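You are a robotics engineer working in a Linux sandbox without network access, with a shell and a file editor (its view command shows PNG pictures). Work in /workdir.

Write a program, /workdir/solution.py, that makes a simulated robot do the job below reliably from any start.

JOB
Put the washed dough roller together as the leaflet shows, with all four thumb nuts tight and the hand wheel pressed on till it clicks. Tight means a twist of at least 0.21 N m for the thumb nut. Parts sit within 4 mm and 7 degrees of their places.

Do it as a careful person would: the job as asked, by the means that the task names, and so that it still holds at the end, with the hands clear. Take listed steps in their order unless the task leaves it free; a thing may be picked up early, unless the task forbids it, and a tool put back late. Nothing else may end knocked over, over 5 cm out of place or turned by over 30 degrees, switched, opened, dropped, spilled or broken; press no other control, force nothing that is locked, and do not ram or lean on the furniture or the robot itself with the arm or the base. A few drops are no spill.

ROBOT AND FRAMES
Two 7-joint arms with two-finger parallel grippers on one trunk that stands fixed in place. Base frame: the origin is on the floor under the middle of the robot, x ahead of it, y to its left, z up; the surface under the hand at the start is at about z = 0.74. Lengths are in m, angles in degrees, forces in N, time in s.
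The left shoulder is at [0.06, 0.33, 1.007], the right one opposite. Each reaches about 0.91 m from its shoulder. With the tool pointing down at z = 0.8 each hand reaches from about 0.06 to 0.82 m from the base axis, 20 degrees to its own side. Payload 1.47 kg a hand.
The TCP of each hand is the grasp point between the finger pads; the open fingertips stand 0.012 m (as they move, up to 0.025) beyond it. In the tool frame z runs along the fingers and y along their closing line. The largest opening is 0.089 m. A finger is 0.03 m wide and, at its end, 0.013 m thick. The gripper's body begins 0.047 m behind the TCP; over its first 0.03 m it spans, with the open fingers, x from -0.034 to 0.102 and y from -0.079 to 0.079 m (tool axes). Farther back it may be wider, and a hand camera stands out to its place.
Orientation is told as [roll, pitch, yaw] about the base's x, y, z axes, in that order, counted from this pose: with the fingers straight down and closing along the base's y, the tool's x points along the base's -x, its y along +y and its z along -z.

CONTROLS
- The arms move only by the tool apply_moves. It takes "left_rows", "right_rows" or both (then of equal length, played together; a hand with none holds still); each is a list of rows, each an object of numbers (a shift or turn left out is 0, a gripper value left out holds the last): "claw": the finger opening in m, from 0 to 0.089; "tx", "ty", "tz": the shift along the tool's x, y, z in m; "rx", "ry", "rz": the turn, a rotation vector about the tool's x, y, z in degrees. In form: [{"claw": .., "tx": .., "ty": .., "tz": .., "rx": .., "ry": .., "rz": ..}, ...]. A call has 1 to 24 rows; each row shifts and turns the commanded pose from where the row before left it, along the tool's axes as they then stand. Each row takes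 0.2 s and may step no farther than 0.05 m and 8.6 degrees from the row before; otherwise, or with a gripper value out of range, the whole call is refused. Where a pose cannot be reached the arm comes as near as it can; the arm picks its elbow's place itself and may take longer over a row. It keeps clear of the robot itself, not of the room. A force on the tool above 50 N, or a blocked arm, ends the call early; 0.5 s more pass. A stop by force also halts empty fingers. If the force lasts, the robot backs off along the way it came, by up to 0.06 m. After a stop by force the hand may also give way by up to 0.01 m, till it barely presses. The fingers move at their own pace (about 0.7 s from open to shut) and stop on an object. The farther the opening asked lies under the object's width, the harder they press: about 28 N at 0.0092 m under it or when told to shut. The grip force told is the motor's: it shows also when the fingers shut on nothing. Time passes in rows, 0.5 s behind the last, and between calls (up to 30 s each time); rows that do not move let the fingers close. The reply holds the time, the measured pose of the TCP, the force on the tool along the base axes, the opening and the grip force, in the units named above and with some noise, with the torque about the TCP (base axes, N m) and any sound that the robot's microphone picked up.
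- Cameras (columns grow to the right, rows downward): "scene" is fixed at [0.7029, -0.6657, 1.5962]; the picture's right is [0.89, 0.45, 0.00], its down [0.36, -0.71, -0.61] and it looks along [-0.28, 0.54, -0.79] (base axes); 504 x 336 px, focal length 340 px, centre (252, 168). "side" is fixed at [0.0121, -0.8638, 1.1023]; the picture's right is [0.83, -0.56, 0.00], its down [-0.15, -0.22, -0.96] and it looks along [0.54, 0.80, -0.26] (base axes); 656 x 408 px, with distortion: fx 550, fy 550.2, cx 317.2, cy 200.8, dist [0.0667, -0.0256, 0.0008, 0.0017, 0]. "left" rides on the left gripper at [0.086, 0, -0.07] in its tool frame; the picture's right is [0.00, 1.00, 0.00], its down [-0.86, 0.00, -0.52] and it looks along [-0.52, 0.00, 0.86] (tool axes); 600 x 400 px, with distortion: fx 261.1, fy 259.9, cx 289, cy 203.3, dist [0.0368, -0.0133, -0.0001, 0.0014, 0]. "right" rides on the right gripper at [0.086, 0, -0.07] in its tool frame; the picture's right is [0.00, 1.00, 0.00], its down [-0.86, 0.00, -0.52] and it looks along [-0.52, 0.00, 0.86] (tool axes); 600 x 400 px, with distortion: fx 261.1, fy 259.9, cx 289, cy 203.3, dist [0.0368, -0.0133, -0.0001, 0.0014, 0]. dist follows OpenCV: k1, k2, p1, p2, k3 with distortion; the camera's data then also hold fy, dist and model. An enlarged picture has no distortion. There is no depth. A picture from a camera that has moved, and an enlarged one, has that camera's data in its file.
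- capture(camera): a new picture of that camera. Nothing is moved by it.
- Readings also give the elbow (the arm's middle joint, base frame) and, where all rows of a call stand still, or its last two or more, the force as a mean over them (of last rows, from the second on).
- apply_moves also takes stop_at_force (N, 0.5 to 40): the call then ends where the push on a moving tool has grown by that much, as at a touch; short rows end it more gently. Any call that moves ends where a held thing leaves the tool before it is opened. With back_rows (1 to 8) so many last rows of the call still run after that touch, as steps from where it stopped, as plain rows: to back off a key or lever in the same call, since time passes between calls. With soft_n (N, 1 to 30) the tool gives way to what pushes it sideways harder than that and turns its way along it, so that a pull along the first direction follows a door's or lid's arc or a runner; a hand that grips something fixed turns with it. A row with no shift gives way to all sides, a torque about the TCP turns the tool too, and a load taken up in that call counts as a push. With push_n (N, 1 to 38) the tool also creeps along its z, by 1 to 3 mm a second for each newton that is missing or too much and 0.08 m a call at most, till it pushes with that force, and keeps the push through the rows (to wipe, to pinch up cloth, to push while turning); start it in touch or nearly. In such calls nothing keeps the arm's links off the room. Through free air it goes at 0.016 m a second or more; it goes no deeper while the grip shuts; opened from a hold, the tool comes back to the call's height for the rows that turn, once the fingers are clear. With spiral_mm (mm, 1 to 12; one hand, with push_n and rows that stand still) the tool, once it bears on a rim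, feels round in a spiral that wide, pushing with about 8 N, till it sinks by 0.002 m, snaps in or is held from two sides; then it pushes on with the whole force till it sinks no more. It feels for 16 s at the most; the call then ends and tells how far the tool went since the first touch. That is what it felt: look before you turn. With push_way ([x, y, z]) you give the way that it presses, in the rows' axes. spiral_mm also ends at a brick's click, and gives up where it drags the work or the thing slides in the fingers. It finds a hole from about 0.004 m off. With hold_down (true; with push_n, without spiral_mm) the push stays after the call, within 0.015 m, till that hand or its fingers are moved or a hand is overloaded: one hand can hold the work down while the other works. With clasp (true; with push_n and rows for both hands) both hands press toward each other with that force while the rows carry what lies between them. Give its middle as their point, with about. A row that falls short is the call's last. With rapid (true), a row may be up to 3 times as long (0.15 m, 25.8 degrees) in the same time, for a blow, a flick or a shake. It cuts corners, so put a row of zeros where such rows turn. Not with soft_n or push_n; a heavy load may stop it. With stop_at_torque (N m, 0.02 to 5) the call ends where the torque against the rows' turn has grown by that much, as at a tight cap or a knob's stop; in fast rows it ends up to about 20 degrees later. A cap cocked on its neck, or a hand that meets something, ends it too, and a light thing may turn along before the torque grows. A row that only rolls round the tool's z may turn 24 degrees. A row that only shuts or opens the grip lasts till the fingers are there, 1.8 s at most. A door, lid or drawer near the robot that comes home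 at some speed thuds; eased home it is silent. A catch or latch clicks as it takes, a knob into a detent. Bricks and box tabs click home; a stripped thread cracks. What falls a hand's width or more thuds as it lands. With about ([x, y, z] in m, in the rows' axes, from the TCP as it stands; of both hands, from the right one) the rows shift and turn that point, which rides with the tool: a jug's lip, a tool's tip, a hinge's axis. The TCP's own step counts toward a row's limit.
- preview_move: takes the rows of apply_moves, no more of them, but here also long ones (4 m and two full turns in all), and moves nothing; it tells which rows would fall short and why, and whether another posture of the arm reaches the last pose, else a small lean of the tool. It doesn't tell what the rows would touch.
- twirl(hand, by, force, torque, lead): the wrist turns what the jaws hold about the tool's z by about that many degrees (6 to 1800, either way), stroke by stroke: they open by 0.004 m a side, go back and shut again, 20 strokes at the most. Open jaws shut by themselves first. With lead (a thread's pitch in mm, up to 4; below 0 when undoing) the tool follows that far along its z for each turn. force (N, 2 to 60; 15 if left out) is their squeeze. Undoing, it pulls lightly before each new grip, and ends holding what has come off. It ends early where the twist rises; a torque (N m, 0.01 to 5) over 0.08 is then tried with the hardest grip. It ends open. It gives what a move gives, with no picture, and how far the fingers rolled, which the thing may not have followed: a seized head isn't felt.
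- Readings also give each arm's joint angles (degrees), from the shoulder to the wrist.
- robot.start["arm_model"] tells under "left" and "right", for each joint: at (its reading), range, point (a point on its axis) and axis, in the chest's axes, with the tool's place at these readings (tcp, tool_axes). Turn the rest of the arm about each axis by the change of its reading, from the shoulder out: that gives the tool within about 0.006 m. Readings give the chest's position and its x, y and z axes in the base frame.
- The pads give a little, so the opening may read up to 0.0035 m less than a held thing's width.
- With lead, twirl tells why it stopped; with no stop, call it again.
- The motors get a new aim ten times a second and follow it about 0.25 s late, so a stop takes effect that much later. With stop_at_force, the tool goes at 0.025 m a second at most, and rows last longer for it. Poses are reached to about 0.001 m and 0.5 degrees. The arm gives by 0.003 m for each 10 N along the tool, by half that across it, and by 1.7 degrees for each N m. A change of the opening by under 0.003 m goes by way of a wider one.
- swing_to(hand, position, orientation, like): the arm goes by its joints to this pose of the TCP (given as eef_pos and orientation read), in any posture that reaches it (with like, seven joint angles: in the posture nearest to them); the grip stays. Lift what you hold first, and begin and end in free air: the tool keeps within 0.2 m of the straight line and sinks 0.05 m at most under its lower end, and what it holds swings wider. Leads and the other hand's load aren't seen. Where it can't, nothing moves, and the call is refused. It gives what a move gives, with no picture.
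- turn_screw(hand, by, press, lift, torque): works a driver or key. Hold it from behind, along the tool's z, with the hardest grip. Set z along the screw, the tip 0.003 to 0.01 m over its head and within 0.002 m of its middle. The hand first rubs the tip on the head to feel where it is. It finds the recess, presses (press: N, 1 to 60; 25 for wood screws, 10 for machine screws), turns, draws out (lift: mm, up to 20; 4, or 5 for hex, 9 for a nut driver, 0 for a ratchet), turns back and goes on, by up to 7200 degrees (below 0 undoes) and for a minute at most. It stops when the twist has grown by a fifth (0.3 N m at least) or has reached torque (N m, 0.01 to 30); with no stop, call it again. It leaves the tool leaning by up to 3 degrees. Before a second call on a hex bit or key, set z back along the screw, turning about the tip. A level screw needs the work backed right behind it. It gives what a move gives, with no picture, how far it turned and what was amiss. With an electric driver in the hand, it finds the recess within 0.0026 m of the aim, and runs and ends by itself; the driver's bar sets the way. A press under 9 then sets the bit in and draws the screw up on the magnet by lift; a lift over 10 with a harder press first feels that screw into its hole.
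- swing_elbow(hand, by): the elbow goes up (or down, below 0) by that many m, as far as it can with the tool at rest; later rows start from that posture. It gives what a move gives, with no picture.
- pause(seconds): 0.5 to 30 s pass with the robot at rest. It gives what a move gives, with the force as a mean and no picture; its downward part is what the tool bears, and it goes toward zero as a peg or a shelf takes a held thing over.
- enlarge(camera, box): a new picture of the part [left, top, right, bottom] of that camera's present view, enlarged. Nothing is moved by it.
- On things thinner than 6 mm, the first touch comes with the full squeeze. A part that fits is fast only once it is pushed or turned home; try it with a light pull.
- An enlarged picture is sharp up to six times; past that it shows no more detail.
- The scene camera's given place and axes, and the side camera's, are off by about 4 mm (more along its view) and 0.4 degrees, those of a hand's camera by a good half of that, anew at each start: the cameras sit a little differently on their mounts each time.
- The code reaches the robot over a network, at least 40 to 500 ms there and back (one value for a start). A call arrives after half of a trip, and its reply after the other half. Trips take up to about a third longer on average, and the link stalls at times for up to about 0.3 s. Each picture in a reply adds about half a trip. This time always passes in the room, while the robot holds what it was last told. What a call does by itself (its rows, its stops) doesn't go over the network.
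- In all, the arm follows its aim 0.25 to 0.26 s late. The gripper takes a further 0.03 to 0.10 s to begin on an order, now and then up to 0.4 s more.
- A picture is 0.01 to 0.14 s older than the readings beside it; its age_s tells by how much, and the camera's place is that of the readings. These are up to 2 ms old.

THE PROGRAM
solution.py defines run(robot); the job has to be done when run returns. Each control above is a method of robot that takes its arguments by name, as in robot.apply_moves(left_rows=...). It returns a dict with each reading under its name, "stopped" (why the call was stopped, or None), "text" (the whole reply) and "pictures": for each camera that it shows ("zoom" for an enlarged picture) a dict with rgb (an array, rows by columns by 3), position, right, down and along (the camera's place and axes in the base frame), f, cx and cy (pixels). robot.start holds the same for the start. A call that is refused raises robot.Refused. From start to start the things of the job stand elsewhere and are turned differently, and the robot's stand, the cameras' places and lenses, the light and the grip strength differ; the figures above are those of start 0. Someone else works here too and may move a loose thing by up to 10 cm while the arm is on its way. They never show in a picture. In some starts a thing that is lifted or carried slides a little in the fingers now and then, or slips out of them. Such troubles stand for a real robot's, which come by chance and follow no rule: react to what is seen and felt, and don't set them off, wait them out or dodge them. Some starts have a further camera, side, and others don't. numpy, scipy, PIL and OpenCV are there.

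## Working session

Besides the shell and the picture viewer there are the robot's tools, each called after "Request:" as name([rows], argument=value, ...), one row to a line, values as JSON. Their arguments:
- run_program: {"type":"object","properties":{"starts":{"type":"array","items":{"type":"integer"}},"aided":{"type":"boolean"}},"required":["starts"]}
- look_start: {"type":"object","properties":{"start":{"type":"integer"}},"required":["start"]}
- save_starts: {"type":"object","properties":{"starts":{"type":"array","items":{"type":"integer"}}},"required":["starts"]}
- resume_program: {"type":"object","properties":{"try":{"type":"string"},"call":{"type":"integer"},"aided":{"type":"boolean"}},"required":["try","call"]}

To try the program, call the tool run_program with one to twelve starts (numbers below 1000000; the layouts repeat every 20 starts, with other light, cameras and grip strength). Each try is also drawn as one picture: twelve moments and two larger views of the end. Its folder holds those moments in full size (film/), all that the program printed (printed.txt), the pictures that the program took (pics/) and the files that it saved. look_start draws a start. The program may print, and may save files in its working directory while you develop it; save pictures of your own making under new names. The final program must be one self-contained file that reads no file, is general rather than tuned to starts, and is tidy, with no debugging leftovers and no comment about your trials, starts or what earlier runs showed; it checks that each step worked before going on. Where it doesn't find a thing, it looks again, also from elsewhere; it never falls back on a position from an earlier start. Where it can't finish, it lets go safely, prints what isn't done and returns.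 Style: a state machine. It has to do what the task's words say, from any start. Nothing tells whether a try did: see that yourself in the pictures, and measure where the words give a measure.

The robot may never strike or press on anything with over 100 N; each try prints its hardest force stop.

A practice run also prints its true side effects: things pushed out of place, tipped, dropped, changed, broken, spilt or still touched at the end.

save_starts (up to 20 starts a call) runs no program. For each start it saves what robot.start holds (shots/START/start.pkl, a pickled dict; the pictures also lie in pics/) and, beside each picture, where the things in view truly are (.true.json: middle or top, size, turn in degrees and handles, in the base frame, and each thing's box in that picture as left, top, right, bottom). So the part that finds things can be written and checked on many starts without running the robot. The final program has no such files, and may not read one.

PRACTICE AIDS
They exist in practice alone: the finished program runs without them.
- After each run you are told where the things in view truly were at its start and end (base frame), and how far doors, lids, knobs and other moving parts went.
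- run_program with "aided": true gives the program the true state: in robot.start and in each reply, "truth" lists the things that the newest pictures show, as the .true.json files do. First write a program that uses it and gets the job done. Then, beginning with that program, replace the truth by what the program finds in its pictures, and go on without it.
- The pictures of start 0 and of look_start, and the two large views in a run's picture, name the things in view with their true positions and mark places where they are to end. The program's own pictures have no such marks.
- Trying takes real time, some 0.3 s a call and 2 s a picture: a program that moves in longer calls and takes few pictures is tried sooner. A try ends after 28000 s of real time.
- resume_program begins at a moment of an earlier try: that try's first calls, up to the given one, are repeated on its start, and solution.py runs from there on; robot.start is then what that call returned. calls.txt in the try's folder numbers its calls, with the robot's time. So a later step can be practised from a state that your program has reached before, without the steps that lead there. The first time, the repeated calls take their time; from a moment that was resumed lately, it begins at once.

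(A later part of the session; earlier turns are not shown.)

```bash
cd /workdir; sed -n "455,760p" runs/032_start271/log.txt | grep -E "scene|orient|TROUBLE|plan |fit pick|PICK" | sed -e 's/  */ /g' -e "s/('hand wheel.*front/.../" | cut -c1-220
```

```text
 653.9 1021 #337 fit pick top bar v[79] sup 0.81 n 168 d[-0.3 0.2 -1. ] r[0. 0.1 0.2] 
 653.9 1021 #337 fit pick top bar v[79] sup 0.81 n 168 d[ 0. -0. -0.1] r[-0. 0. -0.] 
 666.8 1034 #343 l 0r {'hand': 'left', 'position': [0.600097906879904, 0.13301626171894992, 0.8497298706050882], 'orientation': [-0.3713534228193987, 1.4403799257476617, 164.23616230358226], 'like': [20.200801172441732, 
 666.8 1034 #343 TROUBLE carry Dropped('the top bar has left the fingers')
 673.4 1041 #345 l 0r {'hand': 'left', 'position': [0.44436306003069515, 0.3764292883195789, 1.0543116616630377], 'orientation': [-6.3611093629270335e-15, -1.2722218725854067e-14, 100.00000000000001], 'like': [-6.8828366
 678.8 1050 #348 l 0r {'hand': 'left', 'position': [0.6016866005782263, 0.24722849438648364, 1.0526671580488474], 'orientation': [0.0, 11.999999999999991, -160.0], 'like': [11.067698430912106, 4.991715745084963, 2.584200
 682.0 1054 #350 l 0r {'hand': 'left', 'position': [0.5994694923413574, 0.2177943290367972, 1.0451735012372143], 'orientation': [0.0, -10.000000000000002, -75.00000000000003], 'like': [8.03474453469796, 10.72535700701831
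 684.9 1058 #352 l 0r {'hand': 'left', 'position': [0.46015935607823044, -0.05512886777687856, 1.0509257477915226], 'orientation': [-1.2722218725854067e-14, -5.000000000000007, -140.0], 'like': [41.81401359628151, 16.070
 690.7 1065 #354 l 0r {'hand': 'left', 'position': [0.4811819082467863, 0.08322055648287975, 1.055305474002727], 'orientation': [0.0, 4.999999999999995, 59.99999999999999], 'like': [28.010821203427415, 1.7238192907612295
 693.5 1069 #356 l 0r {'hand': 'left', 'position': [0.24, 0.4111734313495612, 1.08], 'orientation': [0.0, -1.2722218725854067e-14, 144.27363721284058], 'like': [-24.253665232361953, -55.53597332871831, -2.822742279798871
 697.1 1073 #357 r 0r {'hand': 'right', 'position': [0.4443630600306952, -0.45408242562045653, 1.0543116616630377], 'orientation': [0.0, -1.2722218725854067e-14, -99.99999999999999], 'like': [-17.87714305687205, -14.6614
 702.4 1079 #360 r 0r {'hand': 'right', 'position': [0.6016866005782263, -0.3248816316873613, 1.0526671580488474], 'orientation': [-1.2722218725854067e-14, 11.999999999999991, 160.00000000000003], 'like': [2.293565713423
 705.3 1084 #362 r 0r {'hand': 'right', 'position': [0.5994694923413574, -0.29544746633767494, 1.0451735012372143], 'orientation': [0.0, -10.000000000000002, 75.00000000000003], 'like': [-0.3501285490922913, 9.7446838637
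 707.4 1088 #364 r 0r {'hand': 'right', 'position': [0.46015935607823044, -0.02252426952399913, 1.0509257477915226], 'orientation': [1.2722218725854067e-14, -5.000000000000007, 140.0], 'like': [35.32163224129004, 5.96308
 712.4 1094 #366 r 0r {'hand': 'right', 'position': [0.4811819082467863, -0.16087369378375743, 1.055305474002727], 'orientation': [0.0, 4.999999999999995, -59.99999999999999], 'like': [19.3948753756238, -4.31738846898513
 712.4 1117 #367 scene [('base', [507, -39, 746]), ('top bar', [810, -532, 754]), ... 0.3015
 734.8 1137 #368 r 0r {'hand': 'right', 'position': [0.5, -0.38873331653147203, 1.0538996212986047], 'orientation': [6.3611093629270335e-15, 9.99999999999999, -90.0], 'like': [-12.676007620541569, -5.427746226827597, 4.5
 738.6 1142 #370 r 0r {'hand': 'right', 'position': [0.4906177641121089, -0.3137169313536273, 1.0538996212986047], 'orientation': [-1.2722218725854067e-14, 9.99999999999999, 170.0], 'like': [3.294551780655121, -17.186259
 742.2 1146 #372 r 0r {'hand': 'right', 'position': [0.5, -0.06402367361515418, 1.0543116616630377], 'orientation': [0.0, -1.2722218725854067e-14, 90.0], 'like': [31.164200973313523, 6.860434422761765, -1.105739713477550
 746.0 1151 #374 r 0r {'hand': 'right', 'position': [0.5154007895700784, -0.012685654214496675, 1.0509257477915226], 'orientation': [0.0, -5.000000000000007, -150.0], 'like': [34.69900756134766, 20.41830041263527, -7.355
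 749.6 1156 #376 r 0r {'hand': 'right', 'position': [0.4885307757437033, 0.013911968952736123, 1.037098700069693], 'orientation': [3.1805546814635168e-15, -15.000000000000021, -30.000000000000004], 'like': [44.5268177481
 753.0 1161 #378 r 0r {'hand': 'right', 'position': [0.24, -0.5, 1.08], 'orientation': [0.0, -1.2722218725854067e-14, -163.3634229583833], 'like': [-43.34765181479565, -45.25351136913889, 6.609590197416371e-15, 135.45865
 755.1 1163 #379 l 0r {'hand': 'left', 'position': [0.5, 0.310937691943066, 1.0538996212986047], 'orientation': [-6.3611093629270335e-15, 9.99999999999999, 90.0], 'like': [-2.6992238033314955, -7.559507634465235, 6.95746
 758.9 1168 #381 l 0r {'hand': 'left', 'position': [0.4906177641121089, 0.23592130676522124, 1.0538996212986047], 'orientation': [0.0, 9.99999999999999, -169.99999999999997], 'like': [14.312371285436303, -14.897993910463
 762.4 1172 #383 l 0r {'hand': 'left', 'position': [0.5, -0.013771950973251859, 1.0543116616630377], 'orientation': [0.0, -1.2722218725854067e-14, -90.0], 'like': [38.00590322828443, 16.18805713859851, -1.242404172446686
 766.3 1177 #385 l 0r {'hand': 'left', 'position': [0.5154007895700784, -0.06510997037390935, 1.0509257477915226], 'orientation': [0.0, -5.000000000000007, 150.0], 'like': [40.566815308154595, 33.70703236891254, -3.60794
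 770.1 1182 #387 l 0r {'hand': 'left', 'position': [0.4885307757437033, -0.09170759354114214, 1.037098700069693], 'orientation': [-3.1805546814635168e-15, -15.000000000000021, 30.000000000000004], 'like': [50.14027956013
 770.1 1214 #388 scene [('base', [508, -39, 746]), ('top bar', [811, -531, 755]), ... 0.3015
 803.2 1249 #389 l 0r {'hand': 'left', 'position': [0.24, 0.4111721472539771, 1.08], 'orientation': [0.0, -1.2722218725854067e-14, 144.27329754834636], 'like': [-24.253325502760205, -55.53608177230163, 3.8266048511357935
 806.0 1253 #390 r 0r {'hand': 'right', 'position': [0.6712218284522686, -0.5302902672532988, 0.9437572734208576], 'orientation': [0.0, -1.2722218725854067e-14, -115.01120837967997], 'like': [-18.131191498738897, 36.4802
 809.7 1259 #392 r 0r {'hand': 'right', 'position': [0.6735255607947813, -0.5566815094421615, 0.9437572734208576], 'orientation': [0.0, -1.2722218725854067e-14, 124.98879162032], 'like': [-20.267607479860317, 39.38178762
 809.7 1260 #393 orient top bar v[100, 101] sup 0.33/0.02 n 410 d[-7.2 1.5 2.2] z[-9.6 -0.5 -2.8] 0.3s
 809.7 1260 #393 TROUBLE choose Trouble('the top bar is not where it was seen')
 816.5 1268 #395 r 0r {'hand': 'right', 'position': [0.6080833822101099, -0.33124535492288687, 1.0477559581436808], 'orientation': [0.0, -7.999999999999998, -80.0], 'like': [3.2159726890083817, 12.789059682383568, 0.0, 8
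 819.0 1271 #397 r 0r {'hand': 'right', 'position': [0.40366469068918553, -0.4282590479739174, 1.0547496462123396], 'orientation': [0.0, 7.999999999999986, -149.99999999999997], 'like': [-19.741793553923785, -28.22829049
 823.4 1277 #399 r 0r {'hand': 'right', 'position': [0.39881809175321364, -0.15678072761270428, 1.055305474002727], 'orientation': [1.2722218725854067e-14, 4.999999999999981, 120.00000000000001], 'like': [30.105975220451
 825.7 1280 #401 r 0r {'hand': 'right', 'position': [0.5577787390840977, -0.05801937989009559, 1.055305474002727], 'orientation': [0.0, 4.999999999999995, 160.0], 'like': [30.21576824256379, 15.035691556431377, -3.776908
 830.2 1286 #403 r 0r {'hand': 'right', 'position': [0.6021967649817136, -0.10994063974941261, 1.0422192374278645], 'orientation': [0.0, -12.000000000000018, -49.99999999999999], 'like': [26.63680991430057, 18.8360347313
 833.1 1291 #405 r 0r {'hand': 'right', 'position': [0.24, -0.5, 1.08], 'orientation': [0.0, -1.2722218725854067e-14, -163.3634229583833], 'like': [-43.34765181479565, -45.25351136913889, 6.609590197416371e-15, 135.45865
 836.3 1295 #406 l 0r {'hand': 'left', 'position': [0.6080833822101099, 0.25358964943084117, 1.0477559581436808], 'orientation': [0.0, -7.999999999999998, 80.0], 'like': [11.30289451630027, 14.932712747882732, -6.7835267
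 839.4 1300 #408 l 0r {'hand': 'left', 'position': [0.40366469068918553, 0.3506033424818717, 1.0547496462123396], 'orientation': [0.0, 7.999999999999986, 150.0], 'like': [-6.479496046649593, -31.95751451092247, 3.1805546
 843.6 1306 #410 l 0r {'hand': 'left', 'position': [0.3988180917532137, 0.07912502212065851, 1.055305474002727], 'orientation': [0.0, 4.999999999999981, -120.00000000000001], 'like': [39.22477454116659, -10.6594252231803
 846.7 1310 #412 l 0r {'hand': 'left', 'position': [0.5577787390840977, -0.019636325601950187, 1.055305474002727], 'orientation': [0.0, 4.999999999999981, -160.0], 'like': [36.71680198537769, 25.25034509939293, -3.006618
 851.2 1316 #414 l 0r {'hand': 'left', 'position': [0.6021967649817136, 0.03228493425736684, 1.0422192374278645], 'orientation': [0.0, -12.000000000000018, 49.99999999999999], 'like': [33.31736280585346, 28.5271230892286
 851.2 1335 #415 scene [('base', [508, -39, 746]), ('top bar', [527, 44, 747]), ... 0.3015
 872.3 1353 #416 l 0r {'hand': 'left', 'position': [0.44436306003069515, 0.37652518916429234, 1.0543116616630377], 'orientation': [-6.3611093629270335e-15, -1.2722218725854067e-14, 100.00000000000001], 'like': [-6.896928
 876.8 1357 #418 l 0r {'hand': 'left', 'position': [0.6016866005782263, 0.24732439523119704, 1.0526671580488474], 'orientation': [0.0, 11.999999999999991, -160.0], 'like': [11.057078658909889, 4.988011052179057, -9.34287
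 879.8 1361 #420 l 0r {'hand': 'left', 'position': [0.5994694923413574, 0.21789022988151066, 1.0451735012372143], 'orientation': [0.0, -10.000000000000002, -75.00000000000003], 'like': [8.024536180969086, 10.722714767477
 882.0 1364 #422 l 0r {'hand': 'left', 'position': [0.46015935607823044, -0.05503296693216515, 1.0509257477915226], 'orientation': [-1.2722218725854067e-14, -5.000000000000007, -140.0], 'like': [41.806723795447226, 16.05
 886.9 1369 #424 l 0r {'hand': 'left', 'position': [0.4811819082467863, 0.08331645732759317, 1.055305474002727], 'orientation': [0.0, 4.999999999999995, 59.99999999999999], 'like': [28.000894665022102, 1.7149962752925136
 889.5 1373 #426 l 0r {'hand': 'left', 'position': [0.24, 0.4112693321942746, 1.08], 'orientation': [0.0, -1.2722218725854067e-14, 144.2989994371538], 'like': [-24.27903232055295, -55.527870362243135, -1.5902773407317584
 892.0 1375 #427 r 0r {'hand': 'right', 'position': [0.4443630600306952, -0.4539865247757432, 1.0543116616630377], 'orientation': [0.0, -1.2722218725854067e-14, -99.99999999999999], 'like': [-17.864195590355905, -14.6671
 896.0 1379 #429 r 0r {'hand': 'right', 'position': [0.6016866005782263, -0.3247857308426479, 1.0526671580488474], 'orientation': [-1.2722218725854067e-14, 11.999999999999991, 160.00000000000003], 'like': [2.304537071298
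 899.7 1383 #431 r 0r {'hand': 'right', 'position': [0.5994694923413574, -0.2953515654929615, 1.0451735012372143], 'orientation': [0.0, -10.000000000000002, 75.00000000000003], 'like': [-0.3396901173270115, 9.74445261148
 902.6 1386 #433 r 0r {'hand': 'right', 'position': [0.46015935607823044, -0.022428368679285708, 1.0509257477915226], 'orientation': [1.2722218725854067e-14, -5.000000000000007, 140.0], 'like': [35.330411727558115, 5.974
 908.2 1391 #435 r 0r {'hand': 'right', 'position': [0.4811819082467863, -0.16077779293904404, 1.055305474002727], 'orientation': [0.0, 4.999999999999995, -59.99999999999999], 'like': [19.406223063712797, -4.311284347977
 908.2 1415 #436 scene [('base', [508, -39, 746]), ('top bar', [711, 167, 753]), ... 0.3015
 933.0 1432 #437 r 0r {'hand': 'right', 'position': [0.624411539658798, 0.056748906415876224, 0.9419944666446732], 'orientation': [-6.3611093629270335e-15, -1.2722218725854067e-14, -62.6357960740501], 'like': [34.4312707
 937.8 1436 #439 r 0r {'hand': 'right', 'position': [0.5817551328816206, 0.11261347022608073, 0.9419944666446732], 'orientation': [0.0, 0.0, 137.36420392594994], 'like': [40.31815399713643, 50.139791494300404, -2.3854160
 937.8 1438 #440 orient top bar v[122, 123] sup 0.34/0.25 n 427 d[ -2.1 -10.8 0.8] z[ 9.4 -0.2 -3.4] 0.5s
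 937.8 1438 #440 TROUBLE choose Trouble('the top bar is not where it was seen')
 945.9 1444 #442 r 0r {'hand': 'right', 'position': [0.5, -0.38870088307164274, 1.0538996212986047], 'orientation': [6.3611093629270335e-15, 9.99999999999999, -90.0], 'like': [-12.671961608763846, -5.429159198728536, 1.1
 949.7 1448 #444 r 0r {'hand': 'right', 'position': [0.4906177641121089, -0.3136844978937981, 1.0538996212986047], 'orientation': [-1.2722218725854067e-14, 9.99999999999999, 170.0], 'like': [3.2992475047760697, -17.18588
 953.3 1452 #446 r 0r {'hand': 'right', 'position': [0.5, -0.06399124015532492, 1.0543116616630377], 'orientation': [0.0, -1.2722218725854067e-14, 90.0], 'like': [31.16729399765025, 6.863837539700321, -9.318031293350146e
 957.2 1508 #448 r 0r {'hand': 'right', 'position': [0.5154007895700784, -0.012653220754667432, 1.0509257477915226], 'orientation': [0.0, -5.000000000000007, -150.0], 'like': [34.70165688039036, 20.422612465240054, -2.29
 960.8 1512 #450 r 0r {'hand': 'right', 'position': [0.4885307757437033, 0.013944402412565365, 1.037098700069693], 'orientation': [3.1805546814635168e-15, -15.000000000000021, -30.000000000000004], 'like': [44.5293895616
 964.2 1515 #452 r 0r {'hand': 'right', 'position': [0.24, -0.5, 1.08], 'orientation': [0.0, -1.2722218725854067e-14, -163.3634229583833], 'like': [-43.34765181479565, -45.25351136913889, 6.609590197416371e-15, 135.45865
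 967.0 1517 #453 l 0r {'hand': 'left', 'position': [0.5, 0.31097012540289526, 1.0538996212986047], 'orientation': [-6.3611093629270335e-15, 9.99999999999999, 90.0], 'like': [-2.7034665961058972, -7.559170757598594, 1.192
 970.9 1521 #455 l 0r {'hand': 'left', 'position': [0.4906177641121089, 0.2359537402250505, 1.0538996212986047], 'orientation': [0.0, 9.99999999999999, -169.99999999999997], 'like': [14.307947267338363, -14.8996562475041
 975.2 1527 #457 l 0r {'hand': 'left', 'position': [0.5, -0.013739517513422617, 1.0543116616630377], 'orientation': [0.0, -1.2722218725854067e-14, -90.0], 'like': [38.00328133911837, 16.18364859670902, 1.5902773407317584
 979.0 1533 #459 l 0r {'hand': 'left', 'position': [0.5154007895700784, -0.06507753691408011, 1.0509257477915226], 'orientation': [0.0, -5.000000000000007, 150.0], 'like': [40.5645640717295, 33.70005267160571, -1.6200950
 982.7 1538 #461 l 0r {'hand': 'left', 'position': [0.4885307757437033, -0.09167516008131288, 1.037098700069693], 'orientation': [-3.1805546814635168e-15, -15.000000000000021, 30.000000000000004], 'like': [50.13814342936
 982.7 1556 #462 scene [('base', [508, -39, 746]), ('top bar', [337, -660, 791]), ... 0.3015
 1001.2 1574 #463 l 0r {'hand': 'left', 'position': [0.6080833822101099, 0.2536030862304444, 1.0477559581436808], 'orientation': [0.0, -7.999999999999998, 80.0], 'like': [11.301521288707317, 14.932133713908463, -4.845376
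 1003.6 1577 #465 l 0r {'hand': 'left', 'position': [0.40366469068918553, 0.35061677928147494, 1.0547496462123396], 'orientation': [0.0, 7.999999999999986, 150.0], 'like': [-6.481898182146475, -31.957188567201356, 2.3754
< truncated lines 76-152 >
...75222747251, -7.559995006982667, -5.565
 1360.0 2173 #597 l 0r {'hand': 'left', 'position': [0.4906177641121089, 0.2358743051735949, 1.0538996212986047], 'orientation': [0.0, 9.99999999999999, -169.99999999999997], 'like': [14.318782128406093, -14.895584158375
 1364.2 2177 #599 l 0r {'hand': 'left', 'position': [0.5, -0.013818952564878237, 1.0543116616630377], 'orientation': [0.0, -1.2722218725854067e-14, -90.0], 'like': [38.00970245810123, 16.194446713668395, -3.3296431821571
 1368.0 2182 #601 l 0r {'hand': 'left', 'position': [0.5154007895700784, -0.06515697196553573, 1.0509257477915226], 'orientation': [0.0, -5.000000000000007, 150.0], 'like': [40.57007745003558, 33.71715029191234, -3.05134
 1371.6 2187 #603 l 0r {'hand': 'left', 'position': [0.4885307757437033, -0.09175459513276848, 1.037098700069693], 'orientation': [-3.1805546814635168e-15, -15.000000000000021, 30.000000000000004], 'like': [50.1433748968
 1371.6 2202 #604 scene [('base', [507, -39, 746]), ('top bar', [739, 155, 822]), ... 0.2985
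 1387.7 2215 #605 l 0r {'hand': 'left', 'position': [0.6080833822101099, 0.25362076160855496, 1.0477559581436808], 'orientation': [0.0, -7.999999999999998, 80.0], 'like': [11.299714863393724, 14.93137213513834, -1.490885
 1390.2 2219 #607 l 0r {'hand': 'left', 'position': [0.40366469068918553, 0.3506344546595855, 1.0547496462123396], 'orientation': [0.0, 7.999999999999986, 150.0], 'like': [-6.485058025500921, -31.956759630452826, -2.0375
 1394.5 2224 #609 l 0r {'hand': 'left', 'position': [0.3988180917532137, 0.0791561342983723, 1.055305474002727], 'orientation': [0.0, 4.999999999999981, -120.00000000000001], 'like': [39.22151652731425, -10.6632393020063
 1396.9 2227 #611 l 0r {'hand': 'left', 'position': [0.5577787390840977, -0.0196052134242364, 1.055305474002727], 'orientation': [0.0, 4.999999999999981, -160.0], 'like': [36.71438293162187, 25.245472964858518, 2.6338968
 1401.4 2233 #613 l 0r {'hand': 'left', 'position': [0.6021967649817136, 0.032316046435080625, 1.0422192374278645], 'orientation': [0.0, -12.000000000000018, 49.99999999999999], 'like': [33.314844682848346, 28.5224439053
 1404.5 2237 #615 l 0r {'hand': 'left', 'position': [0.24, 0.4112032594316909, 1.08], 'orientation': [0.0, -1.2722218725854067e-14, 144.28152672221293], 'like': [-24.261556254250785, -55.533453907861215, -2.5096564283423
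 1406.6 2240 #616 r 0r {'hand': 'right', 'position': [0.6080833822101099, -0.3312142427451731, 1.0477559581436808], 'orientation': [0.0, -7.999999999999998, -80.0], 'like': [3.2192619398529274, 12.78945455801937, -1.1927
 1409.0 2243 #618 r 0r {'hand': 'right', 'position': [0.40366469068918553, -0.4282279357962036, 1.0547496462123396], 'orientation': [0.0, 7.999999999999986, -149.99999999999997], 'like': [-19.736807018876448, -28.2304484
 1413.3 2248 #620 r 0r {'hand': 'right', 'position': [0.39881809175321364, -0.1567496154349905, 1.055305474002727], 'orientation': [1.2722218725854067e-14, 4.999999999999981, 120.00000000000001], 'like': [30.110034012231
 1415.8 2252 #622 r 0r {'hand': 'right', 'position': [0.5577787390840977, -0.0579882677123818, 1.055305474002727], 'orientation': [0.0, 4.999999999999995, 160.0], 'like': [30.21856093530095, 15.039097181424353, -1.739365
 1420.2 2257 #624 r 0r {'hand': 'right', 'position': [0.6021967649817136, -0.10990952757169882, 1.0422192374278645], 'orientation': [0.0, -12.000000000000018, -49.99999999999999], 'like': [26.63964576461536, 18.839151491
 1420.2 2276 #625 scene [('base', [508, -39, 746]), ('top bar', [617, -50, 752]), ... 0.2985
 1440.6 2292 #626 r 0r {'hand': 'right', 'position': [0.6323280660327376, -0.10278919886730321, 0.9707017634227934], 'orientation': [0.0, -1.2722218725854067e-14, -73.3024423413578], 'like': [21.66523804805642, 29.295324
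 1443.5 2296 #628 r 0r {'hand': 'right', 'position': [0.6217382740147561, -0.18980302190967926, 0.9415182166410846], 'orientation': [0.0, -1.2722218725854067e-14, -153.3024423413578], 'like': [14.02493917610488, 21.92474
 1443.5 2298 #629 orient top bar v[210, 211] sup 0.53/0.23 n 242 d[-0.8 1.3 -7.7] z[-9.1 4. -1.2] 0.3s
 1443.5 2302 #629 plan left cost 0.4 grip p[ 0. 0. 22.] z[ 0. 0. -1.] w0.02 open 0.038 pick 0.4 goal [-85. 0. 142.] 4.1s
 1443.5 2302 #629 TROUBLE clear Trouble('there is no way to bring the top bar to its seat')
 1453.8 2316 #631 r 0r {'hand': 'right', 'position': [0.4443630600306952, -0.45403798160903963, 1.0543116616630377], 'orientation': [0.0, -1.2722218725854067e-14, -99.99999999999999], 'like': [-17.871142955005, -14.66411
 1457.7 2322 #633 r 0r {'hand': 'right', 'position': [0.6016866005782263, -0.3248371876759443, 1.0526671580488474], 'orientation': [-1.2722218725854067e-14, 11.999999999999991, 160.00000000000003], 'like': [2.29865026437
 1460.7 2327 #635 r 0r {'hand': 'right', 'position': [0.5994694923413574, -0.2954030223262579, 1.0451735012372143], 'orientation': [0.0, -10.000000000000002, 75.00000000000003], 'like': [-0.3452909914475414, 9.7445762493
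 1462.9 2331 #637 r 0r {'hand': 'right', 'position': [0.46015935607823044, -0.022479825512582145, 1.0509257477915226], 'orientation': [1.2722218725854067e-14, -5.000000000000007, 140.0], 'like': [35.3257012230033, 5.9682
 1467.8 2338 #639 r 0r {'hand': 'right', 'position': [0.4811819082467863, -0.16082924977234048, 1.055305474002727], 'orientation': [0.0, 4.999999999999995, -59.99999999999999], 'like': [19.400134513775956, -4.31456003231
 1470.8 2342 #641 r 0r {'hand': 'right', 'position': [0.24, -0.5, 1.08], 'orientation': [0.0, -1.2722218725854067e-14, -163.3634229583833], 'like': [-43.34765181479565, -45.25351136913889, 6.609590197416371e-15, 135.4586
 1473.3 2345 #642 l 0r {'hand': 'left', 'position': [0.44436306003069515, 0.3764737323309959, 1.0543116616630377], 'orientation': [-6.3611093629270335e-15, -1.2722218725854067e-14, 100.00000000000001], 'like': [-6.889367
 1478.0 2352 #644 l 0r {'hand': 'left', 'position': [0.6016866005782263, 0.2472729383979006, 1.0526671580488474], 'orientation': [0.0, 11.999999999999991, -160.0], 'like': [11.062776923530055, 4.989998413418556, -3.77690
 1481.0 2357 #646 l 0r {'hand': 'left', 'position': [0.5994694923413574, 0.21783877304821422, 1.0451735012372143], 'orientation': [0.0, -10.000000000000002, -75.00000000000003], 'like': [8.030013672703108, 10.72413205608
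 1483.8 2361 #648 l 0r {'hand': 'left', 'position': [0.46015935607823044, -0.05508442376546159, 1.0509257477915226], 'orientation': [-1.2722218725854067e-14, -5.000000000000007, -140.0], 'like': [41.81063544540329, 16.06
 1489.6 2367 #650 l 0r {'hand': 'left', 'position': [0.4811819082467863, 0.08326500049429673, 1.055305474002727], 'orientation': [0.0, 4.999999999999995, 59.99999999999999], 'like': [28.006221107902743, 1.719729974785338
 1489.6 2383 #651 scene [('base', [508, -39, 746]), ('top bar', [742, 110, 876]), ... 0.3015
 1506.5 2397 #652 l 0r {'hand': 'left', 'position': [0.5, 0.3109232411386629, 1.0538996212986047], 'orientation': [-6.3611093629270335e-15, 9.99999999999999, 90.0], 'like': [-2.697333407346241, -7.55965758207666, -6.6592
 1510.4 2401 #654 l 0r {'hand': 'left', 'position': [0.4906177641121089, 0.23590685596081817, 1.0538996212986047], 'orientation': [0.0, 9.99999999999999, -169.99999999999997], 'like': [14.314342360757806, -14.89725311736
 1513.9 2406 #656 l 0r {'hand': 'left', 'position': [0.5, -0.013786401777654944, 1.0543116616630377], 'orientation': [0.0, -1.2722218725854067e-14, -90.0], 'like': [38.00707135677051, 16.190021528901973, 5.11870519048034
 1517.7 2410 #658 l 0r {'hand': 'left', 'position': [0.5154007895700784, -0.06512442117831245, 1.0509257477915226], 'orientation': [0.0, -5.000000000000007, 150.0], 'like': [40.56781830066445, 33.71014276211719, 1.838758
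 1521.2 2414 #660 l 0r {'hand': 'left', 'position': [0.4885307757437033, -0.0917220443455452, 1.037098700069693], 'orientation': [-3.1805546814635168e-15, -15.000000000000021, 30.000000000000004], 'like': [50.14123126750
 1524.4 2418 #662 l 0r {'hand': 'left', 'position': [0.24, 0.4110877369013939, 1.08], 'orientation': [0.0, -1.2722218725854067e-14, 144.25096563260837], 'like': [-24.230989308250276, -55.5432072238068, 1.0187714214062828
 1526.3 2420 #663 r 0r {'hand': 'right', 'position': [0.5, -0.3887477673358751, 1.0538996212986047], 'orientation': [6.3611093629270335e-15, 9.99999999999999, -90.0], 'like': [-12.677810289215081, -5.427116534800773, 5.6
 1530.1 2425 #665 r 0r {'hand': 'right', 'position': [0.4906177641121089, -0.3137313821580304, 1.0538996212986047], 'orientation': [-1.2722218725854067e-14, 9.99999999999999, 170.0], 'like': [3.29245957603885, -17.186426
 1533.7 2431 #667 r 0r {'hand': 'right', 'position': [0.5, -0.06403812441955725, 1.0543116616630377], 'orientation': [0.0, -1.2722218725854067e-14, 90.0], 'like': [31.162822804015207, 6.858918279362246, -5.13112923220481
 1537.5 2435 #669 r 0r {'hand': 'right', 'position': [0.5154007895700784, -0.012700105018899767, 1.0509257477915226], 'orientation': [0.0, -5.000000000000007, -150.0], 'like': [34.69782709561902, 20.416379340974547, -6.5
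 1541.0 2440 #671 r 0r {'hand': 'right', 'position': [0.4885307757437033, 0.013897518148333038, 1.037098700069693], 'orientation': [3.1805546814635168e-15, -15.000000000000021, -30.000000000000004], 'like': [44.525671803
 1541.0 2460 #672 scene [('base', [508, -39, 746]), ('top bar', [508, -132, 755]), ... 0.3015
 1562.1 2474 #673 r 0r {'hand': 'right', 'position': [0.514571309144931, -0.21719507505960778, 0.9659353984921902], 'orientation': [3.1805546814635168e-15, -1.2722218725854067e-14, -36.114214059334024], 'like': [13.95025
 1565.8 2479 #675 r 0r {'hand': 'right', 'position': [0.5965408646592825, -0.23974998581441442, 0.9441424486664992], 'orientation': [0.0, -1.2722218725854067e-14, -116.11421405933396], 'like': [9.56064994260533, 15.12488
 1565.8 2481 #676 orient top bar v[232, 233] sup 0.39/0.06 n 442 d[ -3.1 0.3 -11.1] z[ 0.8 0.6 10. ] 0.6s
 1565.8 2481 #676 TROUBLE choose Trouble('the top bar is not where it was seen')
 1571.2 2486 #678 r 0r {'hand': 'right', 'position': [0.6080833822101099, -0.33127344725694813, 1.0477559581436808], 'orientation': [0.0, -7.999999999999998, -80.0], 'like': [3.213002686989358, 12.78870345840768, 9.93923
 1574.2 2490 #680 r 0r {'hand': 'right', 'position': [0.40366469068918553, -0.42828714030797865, 1.0547496462123396], 'orientation': [0.0, 7.999999999999986, -149.99999999999997], 'like': [-19.74629581184779, -28.2263415
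 1579.3 2496 #682 r 0r {'hand': 'right', 'position': [0.39881809175321364, -0.1568088199467655, 1.055305474002727], 'orientation': [1.2722218725854067e-14, 4.999999999999981, 120.00000000000001], 'like': [30.102310101732
 1581.7 2499 #684 r 0r {'hand': 'right', 'position': [0.5577787390840977, -0.05804747222415681, 1.055305474002727], 'orientation': [0.0, 4.999999999999995, 160.0], 'like': [30.21324648456668, 15.032616841746455, -1.05355
 1586.2 2505 #686 r 0r {'hand': 'right', 'position': [0.6021967649817136, -0.10996873208347384, 1.0422192374278645], 'orientation': [0.0, -12.000000000000018, -49.99999999999999], 'like': [26.634249207324746, 18.83322085
 1589.2 2508 #688 r 0r {'hand': 'right', 'position': [0.24, -0.5, 1.08], 'orientation': [0.0, -1.2722218725854067e-14, -163.3634229583833], 'like': [-43.34765181479565, -45.25351136913889, 6.609590197416371e-15, 135.4586
 1591.6 2510 #689 l 0r {'hand': 'left', 'position': [0.6080833822101099, 0.2535615570967799, 1.0477559581436808], 'orientation': [0.0, -7.999999999999998, 80.0], 'like': [11.305765484238329, 14.933923565960079, -5.218097
 1594.2 2514 #691 l 0r {'hand': 'left', 'position': [0.40366469068918553, 0.35057525014781044, 1.0547496462123396], 'orientation': [0.0, 7.999999999999986, 150.0], 'like': [-6.474473824538622, -31.958195589469526, 6.8580
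 1598.5 2518 #693 l 0r {'hand': 'left', 'position': [0.3988180917532137, 0.07909692978659731, 1.055305474002727], 'orientation': [0.0, 4.999999999999981, -120.00000000000001], 'like': [39.22771606529461, -10.655981137941
 1600.8 2521 #695 l 0r {'hand': 'left', 'position': [0.5577787390840977, -0.019664417936011404, 1.055305474002727], 'orientation': [0.0, 4.999999999999981, -160.0], 'like': [36.71898611532494, 25.254745020436218, 1.68718
 1605.3 2525 #697 l 0r {'hand': 'left', 'position': [0.6021967649817136, 0.03225684192330562, 1.0422192374278645], 'orientation': [0.0, -12.000000000000018, 49.99999999999999], 'like': [33.31963640590231, 28.531348816585
 1605.3 2533 #698 scene [('base', [507, -39, 746]), ('top bar', [631, 312, 760]), ... 0.3015
 1615.0 2543 #699 l 0r {'hand': 'left', 'position': [0.6232637335590724, 0.3663036205141001, 0.9786130156214755], 'orientation': [0.0, -1.2722218725854067e-14, 98.18267888339746], 'like': [-3.685858684354159, 17.81664913
 1618.0 2547 #701 l 0r {'hand': 'left', 'position': [0.5770480794340429, 0.4407862521085173, 0.9494294688397668], 'orientation': [0.0, -1.2722218725854067e-14, 178.18267888339747], 'like': [-12.084636525511886, 11.984417
 1618.0 2549 #702 orient top bar v[244, 245] sup 0.67/0.54 n 327 d[ 0. 0.9 -2.2] z[10. 0.1 0.7] 0.4s
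 1618.0 2556 #703 plan left cost 24.3 grip p[22.6 11.6 0. ] z[-0.7 -0.7 0. ] w0.01 open 0.028 pick 1.4 goal ('RELAY', array([540., 250., 797.])) 3.3s
 1618.0 2556 #703 PICK top bar
 1626.2 2560 #704 l 0r {'hand': 'left', 'position': [0.6252569650359997, 0.30101390616579965, 0.8353608579066534], 'orientation': [-6.025090504699901, 45.43294446990305, -146.3724642519338], 'like': [11.048873928950254, 
 1627.8 2563 #706 fit pick top bar v[246, 244, 245] sup 0.61 n 433 d[-0.2 0.4 1.4] r[-0.4 -0.2 -0.1] 
 1627.8 2563 #706 fit pick top bar v[246] sup 0.72 n 106 d[-0.7 -0.3 -0.1] r[-1.2 1.3 0.2] 
 1641.1 2584 #711 l 0r {'hand': 'left', 'position': [0.5560726396406173, 0.23392736035938294, 0.8631992192392415], 'orientation': [2.5444437451708134e-14, -45.00000000000003, 135.0], 'like': [20.108557653849722, 49.11984
 1653.6 2603 #717 l 0r {'hand': 'left', 'position': [0.5042644799232269, 0.2913083425181166, 1.0153779779954601], 'orientation': [0.0, 0.0, 130.47694296300162], 'like': [4.98572397050529, -6.081078371893053, -1.888454342
 1655.7 2606 #719 l 0r {'hand': 'left', 'position': [0.5036875534572698, 0.3844726514661067, 0.9861944312137515], 'orientation': [0.0, -1.2722218725854067e-14, 170.47694296300162], 'like': [-6.988015761296686, -5.0062917
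 1655.7 2608 #720 orient top bar v[247, 248] sup 0.64/0.59 n 352 d[-0.1 0.2 1.5] z[-0. 10. -0.] 0.3s
 1655.7 2611 #721 plan left cost 12.4 grip p[ 0. 45.5 25.5] z[ 0. -0.7 -0.7] w0.02 open 0.038 pick 1.2 goal ('RELAY', array([370., 90., 745.])) 0.5s
 1655.7 2611 #721 PICK top bar
 1659.5 2613 #722 l 0r {'hand': 'left', 'position': [0.5580335715166623, 0.26786606951831393, 0.8989367482257511], 'orientation': [0.27579140454382717, -45.2354008038891, -135.89152773135385], 'like': [-6.112858150424517
 1660.7 2616 #724 fit pick top bar v[249, 247, 248] sup 0.65 n 520 d[-0.1 0. -1.5] r[ 0.4 -0.2 -0.3] 
 1660.7 2616 #724 fit pick top bar v[249] sup 0.76 n 168 d[ 0.3 0.4 -0.3] r[-0.3 0.3 0.3] 
```

```bash
cd /workdir; cat dev/rec.py; cat dev/t_o.py; cat dev/t_why.py
```

```text
"""load rec.pkl of a run"""
exec(open('/workdir/dev/off.py').read())
class Rec:
    def __init__(s,run):
        s.run=run; s.raw={}; s.events=[]; s.cache={}
        f=open(f'/workdir/runs/{run}/rec.pkl','rb')
        while True:
            try: e=pickle.load(f)
            except Exception: break
            if e[0]=='view': s.raw[e[1]]=e[2]
            else: s.events.append(e)
    def view(s,i):
        d=s.raw[i]; v=View.__new__(View)
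        v.camera=type('Cam',(),dict(mount=d['mount'],cast=d['cast'],side=d['side']))()
        v.rgb=cv2.imdecode(np.frombuffer(d['png'],np.uint8),1); v.focal=d['focal']; v.centre=d['centre']; v.tool=d['tool']
        v.size=np.array(v.rgb.shape[1::-1]); v.matrix=np.vstack([np.c_[np.diag(v.focal),v.centre],Z]); v.hand=hand_at(d['opening']),v.tool; v.likenesses={}
        return v
    def fits(s,who=None,name=None):
        for e in s.events:
            if e[0]=='fit' and who in(None,e[1]) and (name is None or e[3] in name):
                yield types.SimpleNamespace(who=e[1],n=e[2],kind=KINDS[e[3]],start=e[4],ids=e[5],blockers=bodies_of(e[6]),loose=e[7],wide=e[8],at=e[9][0],support=e[9][1],count=e[9][2],truth=e[10])
    def orients(s):
        for e in s.events:
            if e[0]=='orient': yield types.SimpleNamespace(n=e[1],kind=KINDS[e[2]],start=e[3],exact=e[4],ids=e[5],blockers=bodies_of(e[6]),at=e[7][0],support=e[7][1],count=e[7][2],truth=e[8])
def bodies_of(l): return [(KINDS[n[5:]].bulk if n.startswith('bulk:') else KINDS[n].shape,a) for n,a in l]
def crop(v,shape,at,blockers=(),size=440,pad=.25,marks=True):
    px=v.project(carry(at,shape.corners)); lo,hi=px.min(0),px.max(0); lo=np.maximum(lo,0); hi=np.minimum(hi,v.size); c=(lo+hi)/2; h=max((hi-lo).max()*(.5+pad),10); k=size/(2*h)
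    M=np.array([[k,0,size/2-k*c[0]],[0,k,size/2-k*c[1]]]); im=cv2.warpAffine(v.rgb,M,(size,size),flags=cv2.INTER_CUBIC)
    m=Marks(v,shape,at,list(blockers),.002,2000)
    if m.count>=8 and marks:
        pl,w=m.match(np.zeros(m.count),0)
        for u,ww in zip(m.pixels@M[:,:2].T+M[:,2],w/np.maximum(m.weights,.01)): cv2.circle(im,(int(u[0]*16),int(u[1]*16)),20,(0,255,255) if ww>.3 else (255,0,255),-1,cv2.LINE_AA,4)
    return im
def truth_err(kind,at,truth):
    ts=[t for t in truth if KINDS.get(t['name']) is kind]; c=carry(at,kind.shape.middle)
    d=min([c-t['centre'] for t in ts],key=np.linalg.norm,default=np.ones(3))
    return d*1000 if np.linalg.norm(d)<.03 else np.full(3,np.nan)
"""t_o.py RUN callnumber : re-run orient on a recorded look"""
exec(open('/workdir/dev/rec.py').read())
r=Rec(sys.argv[1]); o=[o for o in r.orients() if o.n==int(sys.argv[2])][0]
vs=[r.view(i) for i in o.ids]
ims=[crop(v,o.kind.shape,o.at,o.blockers,marks=m,size=330) for m in (0,1) for v in vs]
for i in sys.argv[3:]:
    f=[f for f in r.fits() if int(i) in f.ids and f.kind is o.kind][0]; ims+=[crop(r.view(int(i)),o.kind.shape,f.at,[],marks=m,size=330,pad=.5) for m in (0,1)]
sheet(ims,4)
"""t_why.py RUN surveyIndex kindprefix : which grips can pick"""
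import sys; a=sys.argv; sys.argv=a[:1]
exec(open('/workdir/dev/t_replan.py').read())
r,s,e=scene_at(a[1],int(a[2]))
part=min([t for t in s.loose if t.kind.name.startswith(a[3])],key=lambda t:np.linalg.norm(t.middle-s.base.middle))
pl=Planner(ARMS,s,part); o=on_table(part.at); print(part.middle, 'lift', pl.relief.lift(carry(part.at,part.kind.shape.points)))
for name,gs in (('usual',part.kind.grips),('spare',part.kind.spare_grips)):
    ok=[(g,arm,pl.stance(arm,o,g,PICK_ROOM)) for g in gs for arm in ARMS]; ok=[x for x in ok if x[2].cost<np.inf]
    print(name,len(gs),len(ok))
    for g,arm,st in sorted(ok,key=lambda x:x[2].cost+x[0].cost)[:8]: print('  ',arm.side,g.width,g.at[:3,3]*1000,g.at[:3,2],'%.1f %.1f'%(g.cost,st.cost))
sp=pl.lay_bys(); print(len(sp),'laybys',collections.Counter(tuple(np.abs(x.at[2,:3]).round().tolist()+[np.sign(x.at[2,2].round())]) for x in sp))
goals=dict.fromkeys([seat_of(st,s.base) for st in LEAFLET if st not in s.fitted and st.kind is part.kind],0.0)
for k in range(3):
    goals={**goals,**{x:3+pl.direct(x,goals).cost for x in sp}}
    d={}
    for x in sp: d.setdefault(tuple(np.abs(x.at[2,:3]).round().tolist()+[float(np.sign(x.at[2,2].round()))]),[]).append(goals[x])
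    print({k:(round(min(v),1),int(np.isfinite(v).sum())) for k,v in d.items()})
print([ (g.at[:3,3]*1000,g.at[:3,2],[g.fouls(part.kind.shape,g.width+.011,sl) for sl in (-45,0,45)]) for g in part.kind.grips if g.cost>=ROUGH])
```

```bash
cd /workdir; ls; wc -l src/*; cat build.sh; cat src/20_arm.py
```

```text
__pycache__
build.sh
dev
pics
runs
shots
solution.py
src
start0
   116 src/00_head.py
   134 src/10_shapes.py
   290 src/11_parts.py
   179 src/20_arm.py
   136 src/30_camera.py
   218 src/32_fit.py
   224 src/34_find.py
    81 src/36_relief.py
   229 src/40_scene.py
   150 src/45_plan.py
   545 src/50_job.py
  2302 total
#!/bin/bash
# build.sh [extra files...] : src/*.py (+ extras) -> solution.py
cd /workdir; cat src/[0-9]*.py "$@" > solution.py; python -m py_compile solution.py && wc -l solution.py


# ------------------------------------------------------------------ arms

class Trouble(Exception):
    """A step did not work out; the state machine decides what follows."""


class Dropped(Trouble):
    """The held part has left the fingers."""


class Arm:
    """One arm: where it is, where it can go, and the calls that move it."""

    def __init__(self, robot, side):
        self.robot, self.side = robot, side
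        self.sign = 1 if side == "left" else -1
        model = robot.start["arm_model"][side]
        chest, along = np.array(robot.start["chest position"]), np.array(model["tool_axes"][2])
        points, tcp = chest + model["point"], chest + model["tcp"]
        self.joints = list(zip(points, unit(np.array(model["axis"])), model["at"]))
        self.limits, self.first_tool = np.transpose(model["range"]), pose(tcp, np.transpose(model["tool_axes"]))
        self.shoulder = points[1]
        self.length = np.linalg.norm(points[3] - points[1]) + np.linalg.norm(points[4] - points[3])
        self.wrist_behind = (tcp - points[5]) @ along
        self.wrist_aside = np.linalg.norm(tcp - points[5] - self.wrist_behind * along)
        self.shunned, self.heard = [], ""
        self.read(robot.start)
        self.camera = Camera(self)

    def read(self, reply):
        self.reply = reply
        self.heard += reply.get("heard") or ""
        self.now = tool_pose(reply[self.side + "_eef_pos"], reply[self.side + "_orientation"])
        self.width = reply[self.side + "_width"]
        self.force = np.array(reply.get(self.side + "_mean force", reply[self.side + "_wrist_force"]))
        self.angles = np.array(reply[self.side + "_joint angles"], float)
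        self.roll = self.sign * self.angles[6]

    def tool_at(self, angles):
        """The tool's pose at these joint angles, and the twist that each joint gives it there."""
        at, hinges = np.eye(4), []
        for (point, axis, first), angle in zip(self.joints, angles):
            hinges.append((carry(at, point), at[:3, :3] @ axis))
            at = at @ pose(point) @ turn(axis, angle - first) @ pose(-point)
        at, (points, axes) = at @ self.first_tool, np.swapaxes(hinges, 0, 1)
        return at, np.c_[np.cross(axes, at[:3, 3] - points), axes].T

    def posture(self, tool, like=None):
        """Joint angles for the pose, with the elbow at its highest or as in `like`; None if there are none."""
        elbow_high = -self.sign * self.bearing(tool), 0, 0, 100, 0, 80, self.sign * self.roll_for(tool)
        angles = elbow_high if like is None else like
        for _ in range(25):
            at, rates = self.tool_at(angles)
            error, rates[:, 2] = twist_between(at, tool), 0
            if np.abs(error).max() < 0.001:
                return angles if (self.limits[0] < angles).all() and (angles < self.limits[1]).all() else None
            angles = angles + np.clip(np.degrees(np.linalg.lstsq(rates, error, rcond=1e-3)[0]), -20, 20)
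        return None

    def bearing(self, tool):
        return np.degrees(np.arctan2(tool[1, 3] - self.shoulder[1], tool[0, 3] - self.shoulder[0]))

    def roll_for(self, tool):
        """About where the last joint stands at this pose, in degrees from its middle, counted like a yaw."""
        return wrapped(lean_and_yaw(tool)[1] - self.bearing(tool) - 180)

    def slack(self, tool):
        """How far this pose is from where the arm would be fully stretched or fully folded."""
        to_hand = tool[:3, 3] - self.wrist_behind * tool[:3, 2] - self.shoulder
        along = to_hand @ tool[:3, 2]
        stretch = np.hypot(np.linalg.norm(to_hand - along * tool[:3, 2]) - self.wrist_aside, along)
        return min(self.length - stretch, stretch - 0.12, np.hypot(*to_hand[:2]) - 0.14)

    def strain(self, tool):
        """How little the arm likes this pose; infinite if it is out of reach or has failed before."""
        slack = self.slack(tool)
        roll = abs(self.roll_for(tool)) if slack > 0.012 else np.inf
        if roll > 145 or any((np.array(apart(tool, other)) < (0.012, 12)).all() for other in self.shunned):
            return np.inf
        return (roll / 145) ** 4 + max(0.0, 0.05 - slack) * 30

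    def pulled_in(self, tool):
        """The pose, drawn level toward the shoulder as far as it takes to reach it."""
        way = (self.shoulder - tool[:3, 3]) * (1, 1, 0)
        for _ in range(60):
            if self.slack(tool) > 0.01 or way @ way < 0.1:
                break
            tool = moved(tool, 0.005 * unit(way))
        return tool

    def between(self, start, goal, step, degrees=8.0):
        """Poses from start to goal, turning the way round that the last joint allows."""
        (lean, yaw), (goal_lean, goal_yaw) = lean_and_yaw(start), lean_and_yaw(goal)
        roll = self.roll_for(start)
        if apart(start, self.now)[1] < 5:
            roll = self.roll + wrapped(roll - self.roll)
        spin = wrapped(goal_yaw - yaw)
        if abs(spin) > 10:
            spin = self.roll_for(goal) - roll + self.bearing(goal) - self.bearing(start)
        way = goal[:3, 3] - start[:3, 3]
        angle = np.hypot(spin, np.degrees(np.linalg.norm(goal_lean - lean)))
        angle *= np.sqrt(1 + np.linalg.norm([lean, goal_lean], axis=1).max() / 2)
        count = max(1, int(np.ceil(max(np.linalg.norm(way) / step, angle / degrees) - 1e-6)))
        return [upright_tool(start[:3, 3] + share * way, yaw + share * spin, lean + share * (goal_lean - lean))
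                for share in np.arange(1, count + 1) / count]

    def line(self, start, goal):
        """Poses on the straightest way from start to goal that stays in reach."""
        return [self.pulled_in(at) for at in self.between(start, goal, 0.03)[:-1]] + [goal]

    def sweep(self, start, goal):
        """Poses on the way by the joints from start to goal; none if there is no such way close to the line."""
        first, last = self.posture(start, self.angles), self.posture(goal)
        if first is None or last is None:
            return []
        count = 3 + int(np.abs(last - first).max() / 4)
        poses = [self.tool_at(angles)[0] for angles in np.linspace(first, last, count)]
        places = np.array(poses)[:, :3, 3]
        stray = np.linalg.norm(places - np.linspace(places[0], places[-1], len(places)), axis=1).max()
        return poses if stray < 0.17 and places[:, 2].min() > min(start[2, 3], goal[2, 3]) - 0.04 else []

    def rows_through(self, goals, step, degrees=8.0):
        poses = [self.now]
        for goal in goals:
            poses += self.between(poses[-1], goal, step, degrees)
        changes = [inverse(first) @ second for first, second in zip(poses, poses[1:])]
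        return [dict(zip(("tx", "ty", "tz", "rx", "ry", "rz"),
                         np.r_[change[:3, 3], np.degrees(rotation_vector(change[:3, :3]))].tolist()))
                for change in changes]

    def can_reach(self, *goals):
        """Asks the robot whether the hand can come down to each of the goals in turn."""
        poses = []
        for goal in goals:
            over = self.pulled_in(at_height(goal, TABLE + 0.24))
            poses += [over, goal, over]
        rows = self.rows_through(poses[:-1], 0.4, 90)
        return "fall short" not in self.robot.preview_move(**{self.side + "_rows": rows})["text"]

    def play(self, rows, **options):
        """Sends rows; returns why they were stopped, or None."""
        for first in range(0, len(rows), 24):
            self.read(self.robot.apply_moves(**{self.side + "_rows": rows[first:first + 24]}, **options))
            if self.reply["stopped"]:
                break
        return self.reply["stopped"]

    def move(self, *goals, step=0.04, claw=None, **options):
        """Goes through the goals in straight lines and comes to rest; returns why it was stopped, or None."""
        rows = self.rows_through(goals, step)
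        if claw is not None:
            rows[0]["claw"] = float(claw)
        return self.play(rows + [{"tx": 0.0}] * 2, **options)

    def swing(self, goal):
        """Crosses free air by the joints, which leaves the elbow high and off the walls; else in a line."""
        if self.sweep(self.now, goal):
            place, angles = goal[:3, 3].tolist(), np.array(self.posture(goal)).tolist()
            with contextlib.suppress(self.robot.Refused):
                self.read(self.robot.swing_to(hand=self.side, position=place, orientation=orientation_of(goal),
                                              like=angles))
                return self.reply["stopped"]
        return self.move(*self.line(self.now, goal))

    def settle(self, goal, within=0.0007, along=Z):
        """Corrects the aim until the measured pose is the goal; along one way it need not be as exact."""
        for _ in range(4):
            error = self.now[:3, 3] - goal[:3, 3]
            distance = np.linalg.norm(error - 0.5 * (error @ along) * along)
            if distance < within and apart(self.now, goal)[1] < 0.6:
                break
            gain = 1.0 if distance > 0.0015 else 0.7
            if self.move(nudge(self.now, gain * twist_between(self.now, goal))):
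                break

    def fingers(self, opening):
        self.play([{"claw": float(opening)}])
```

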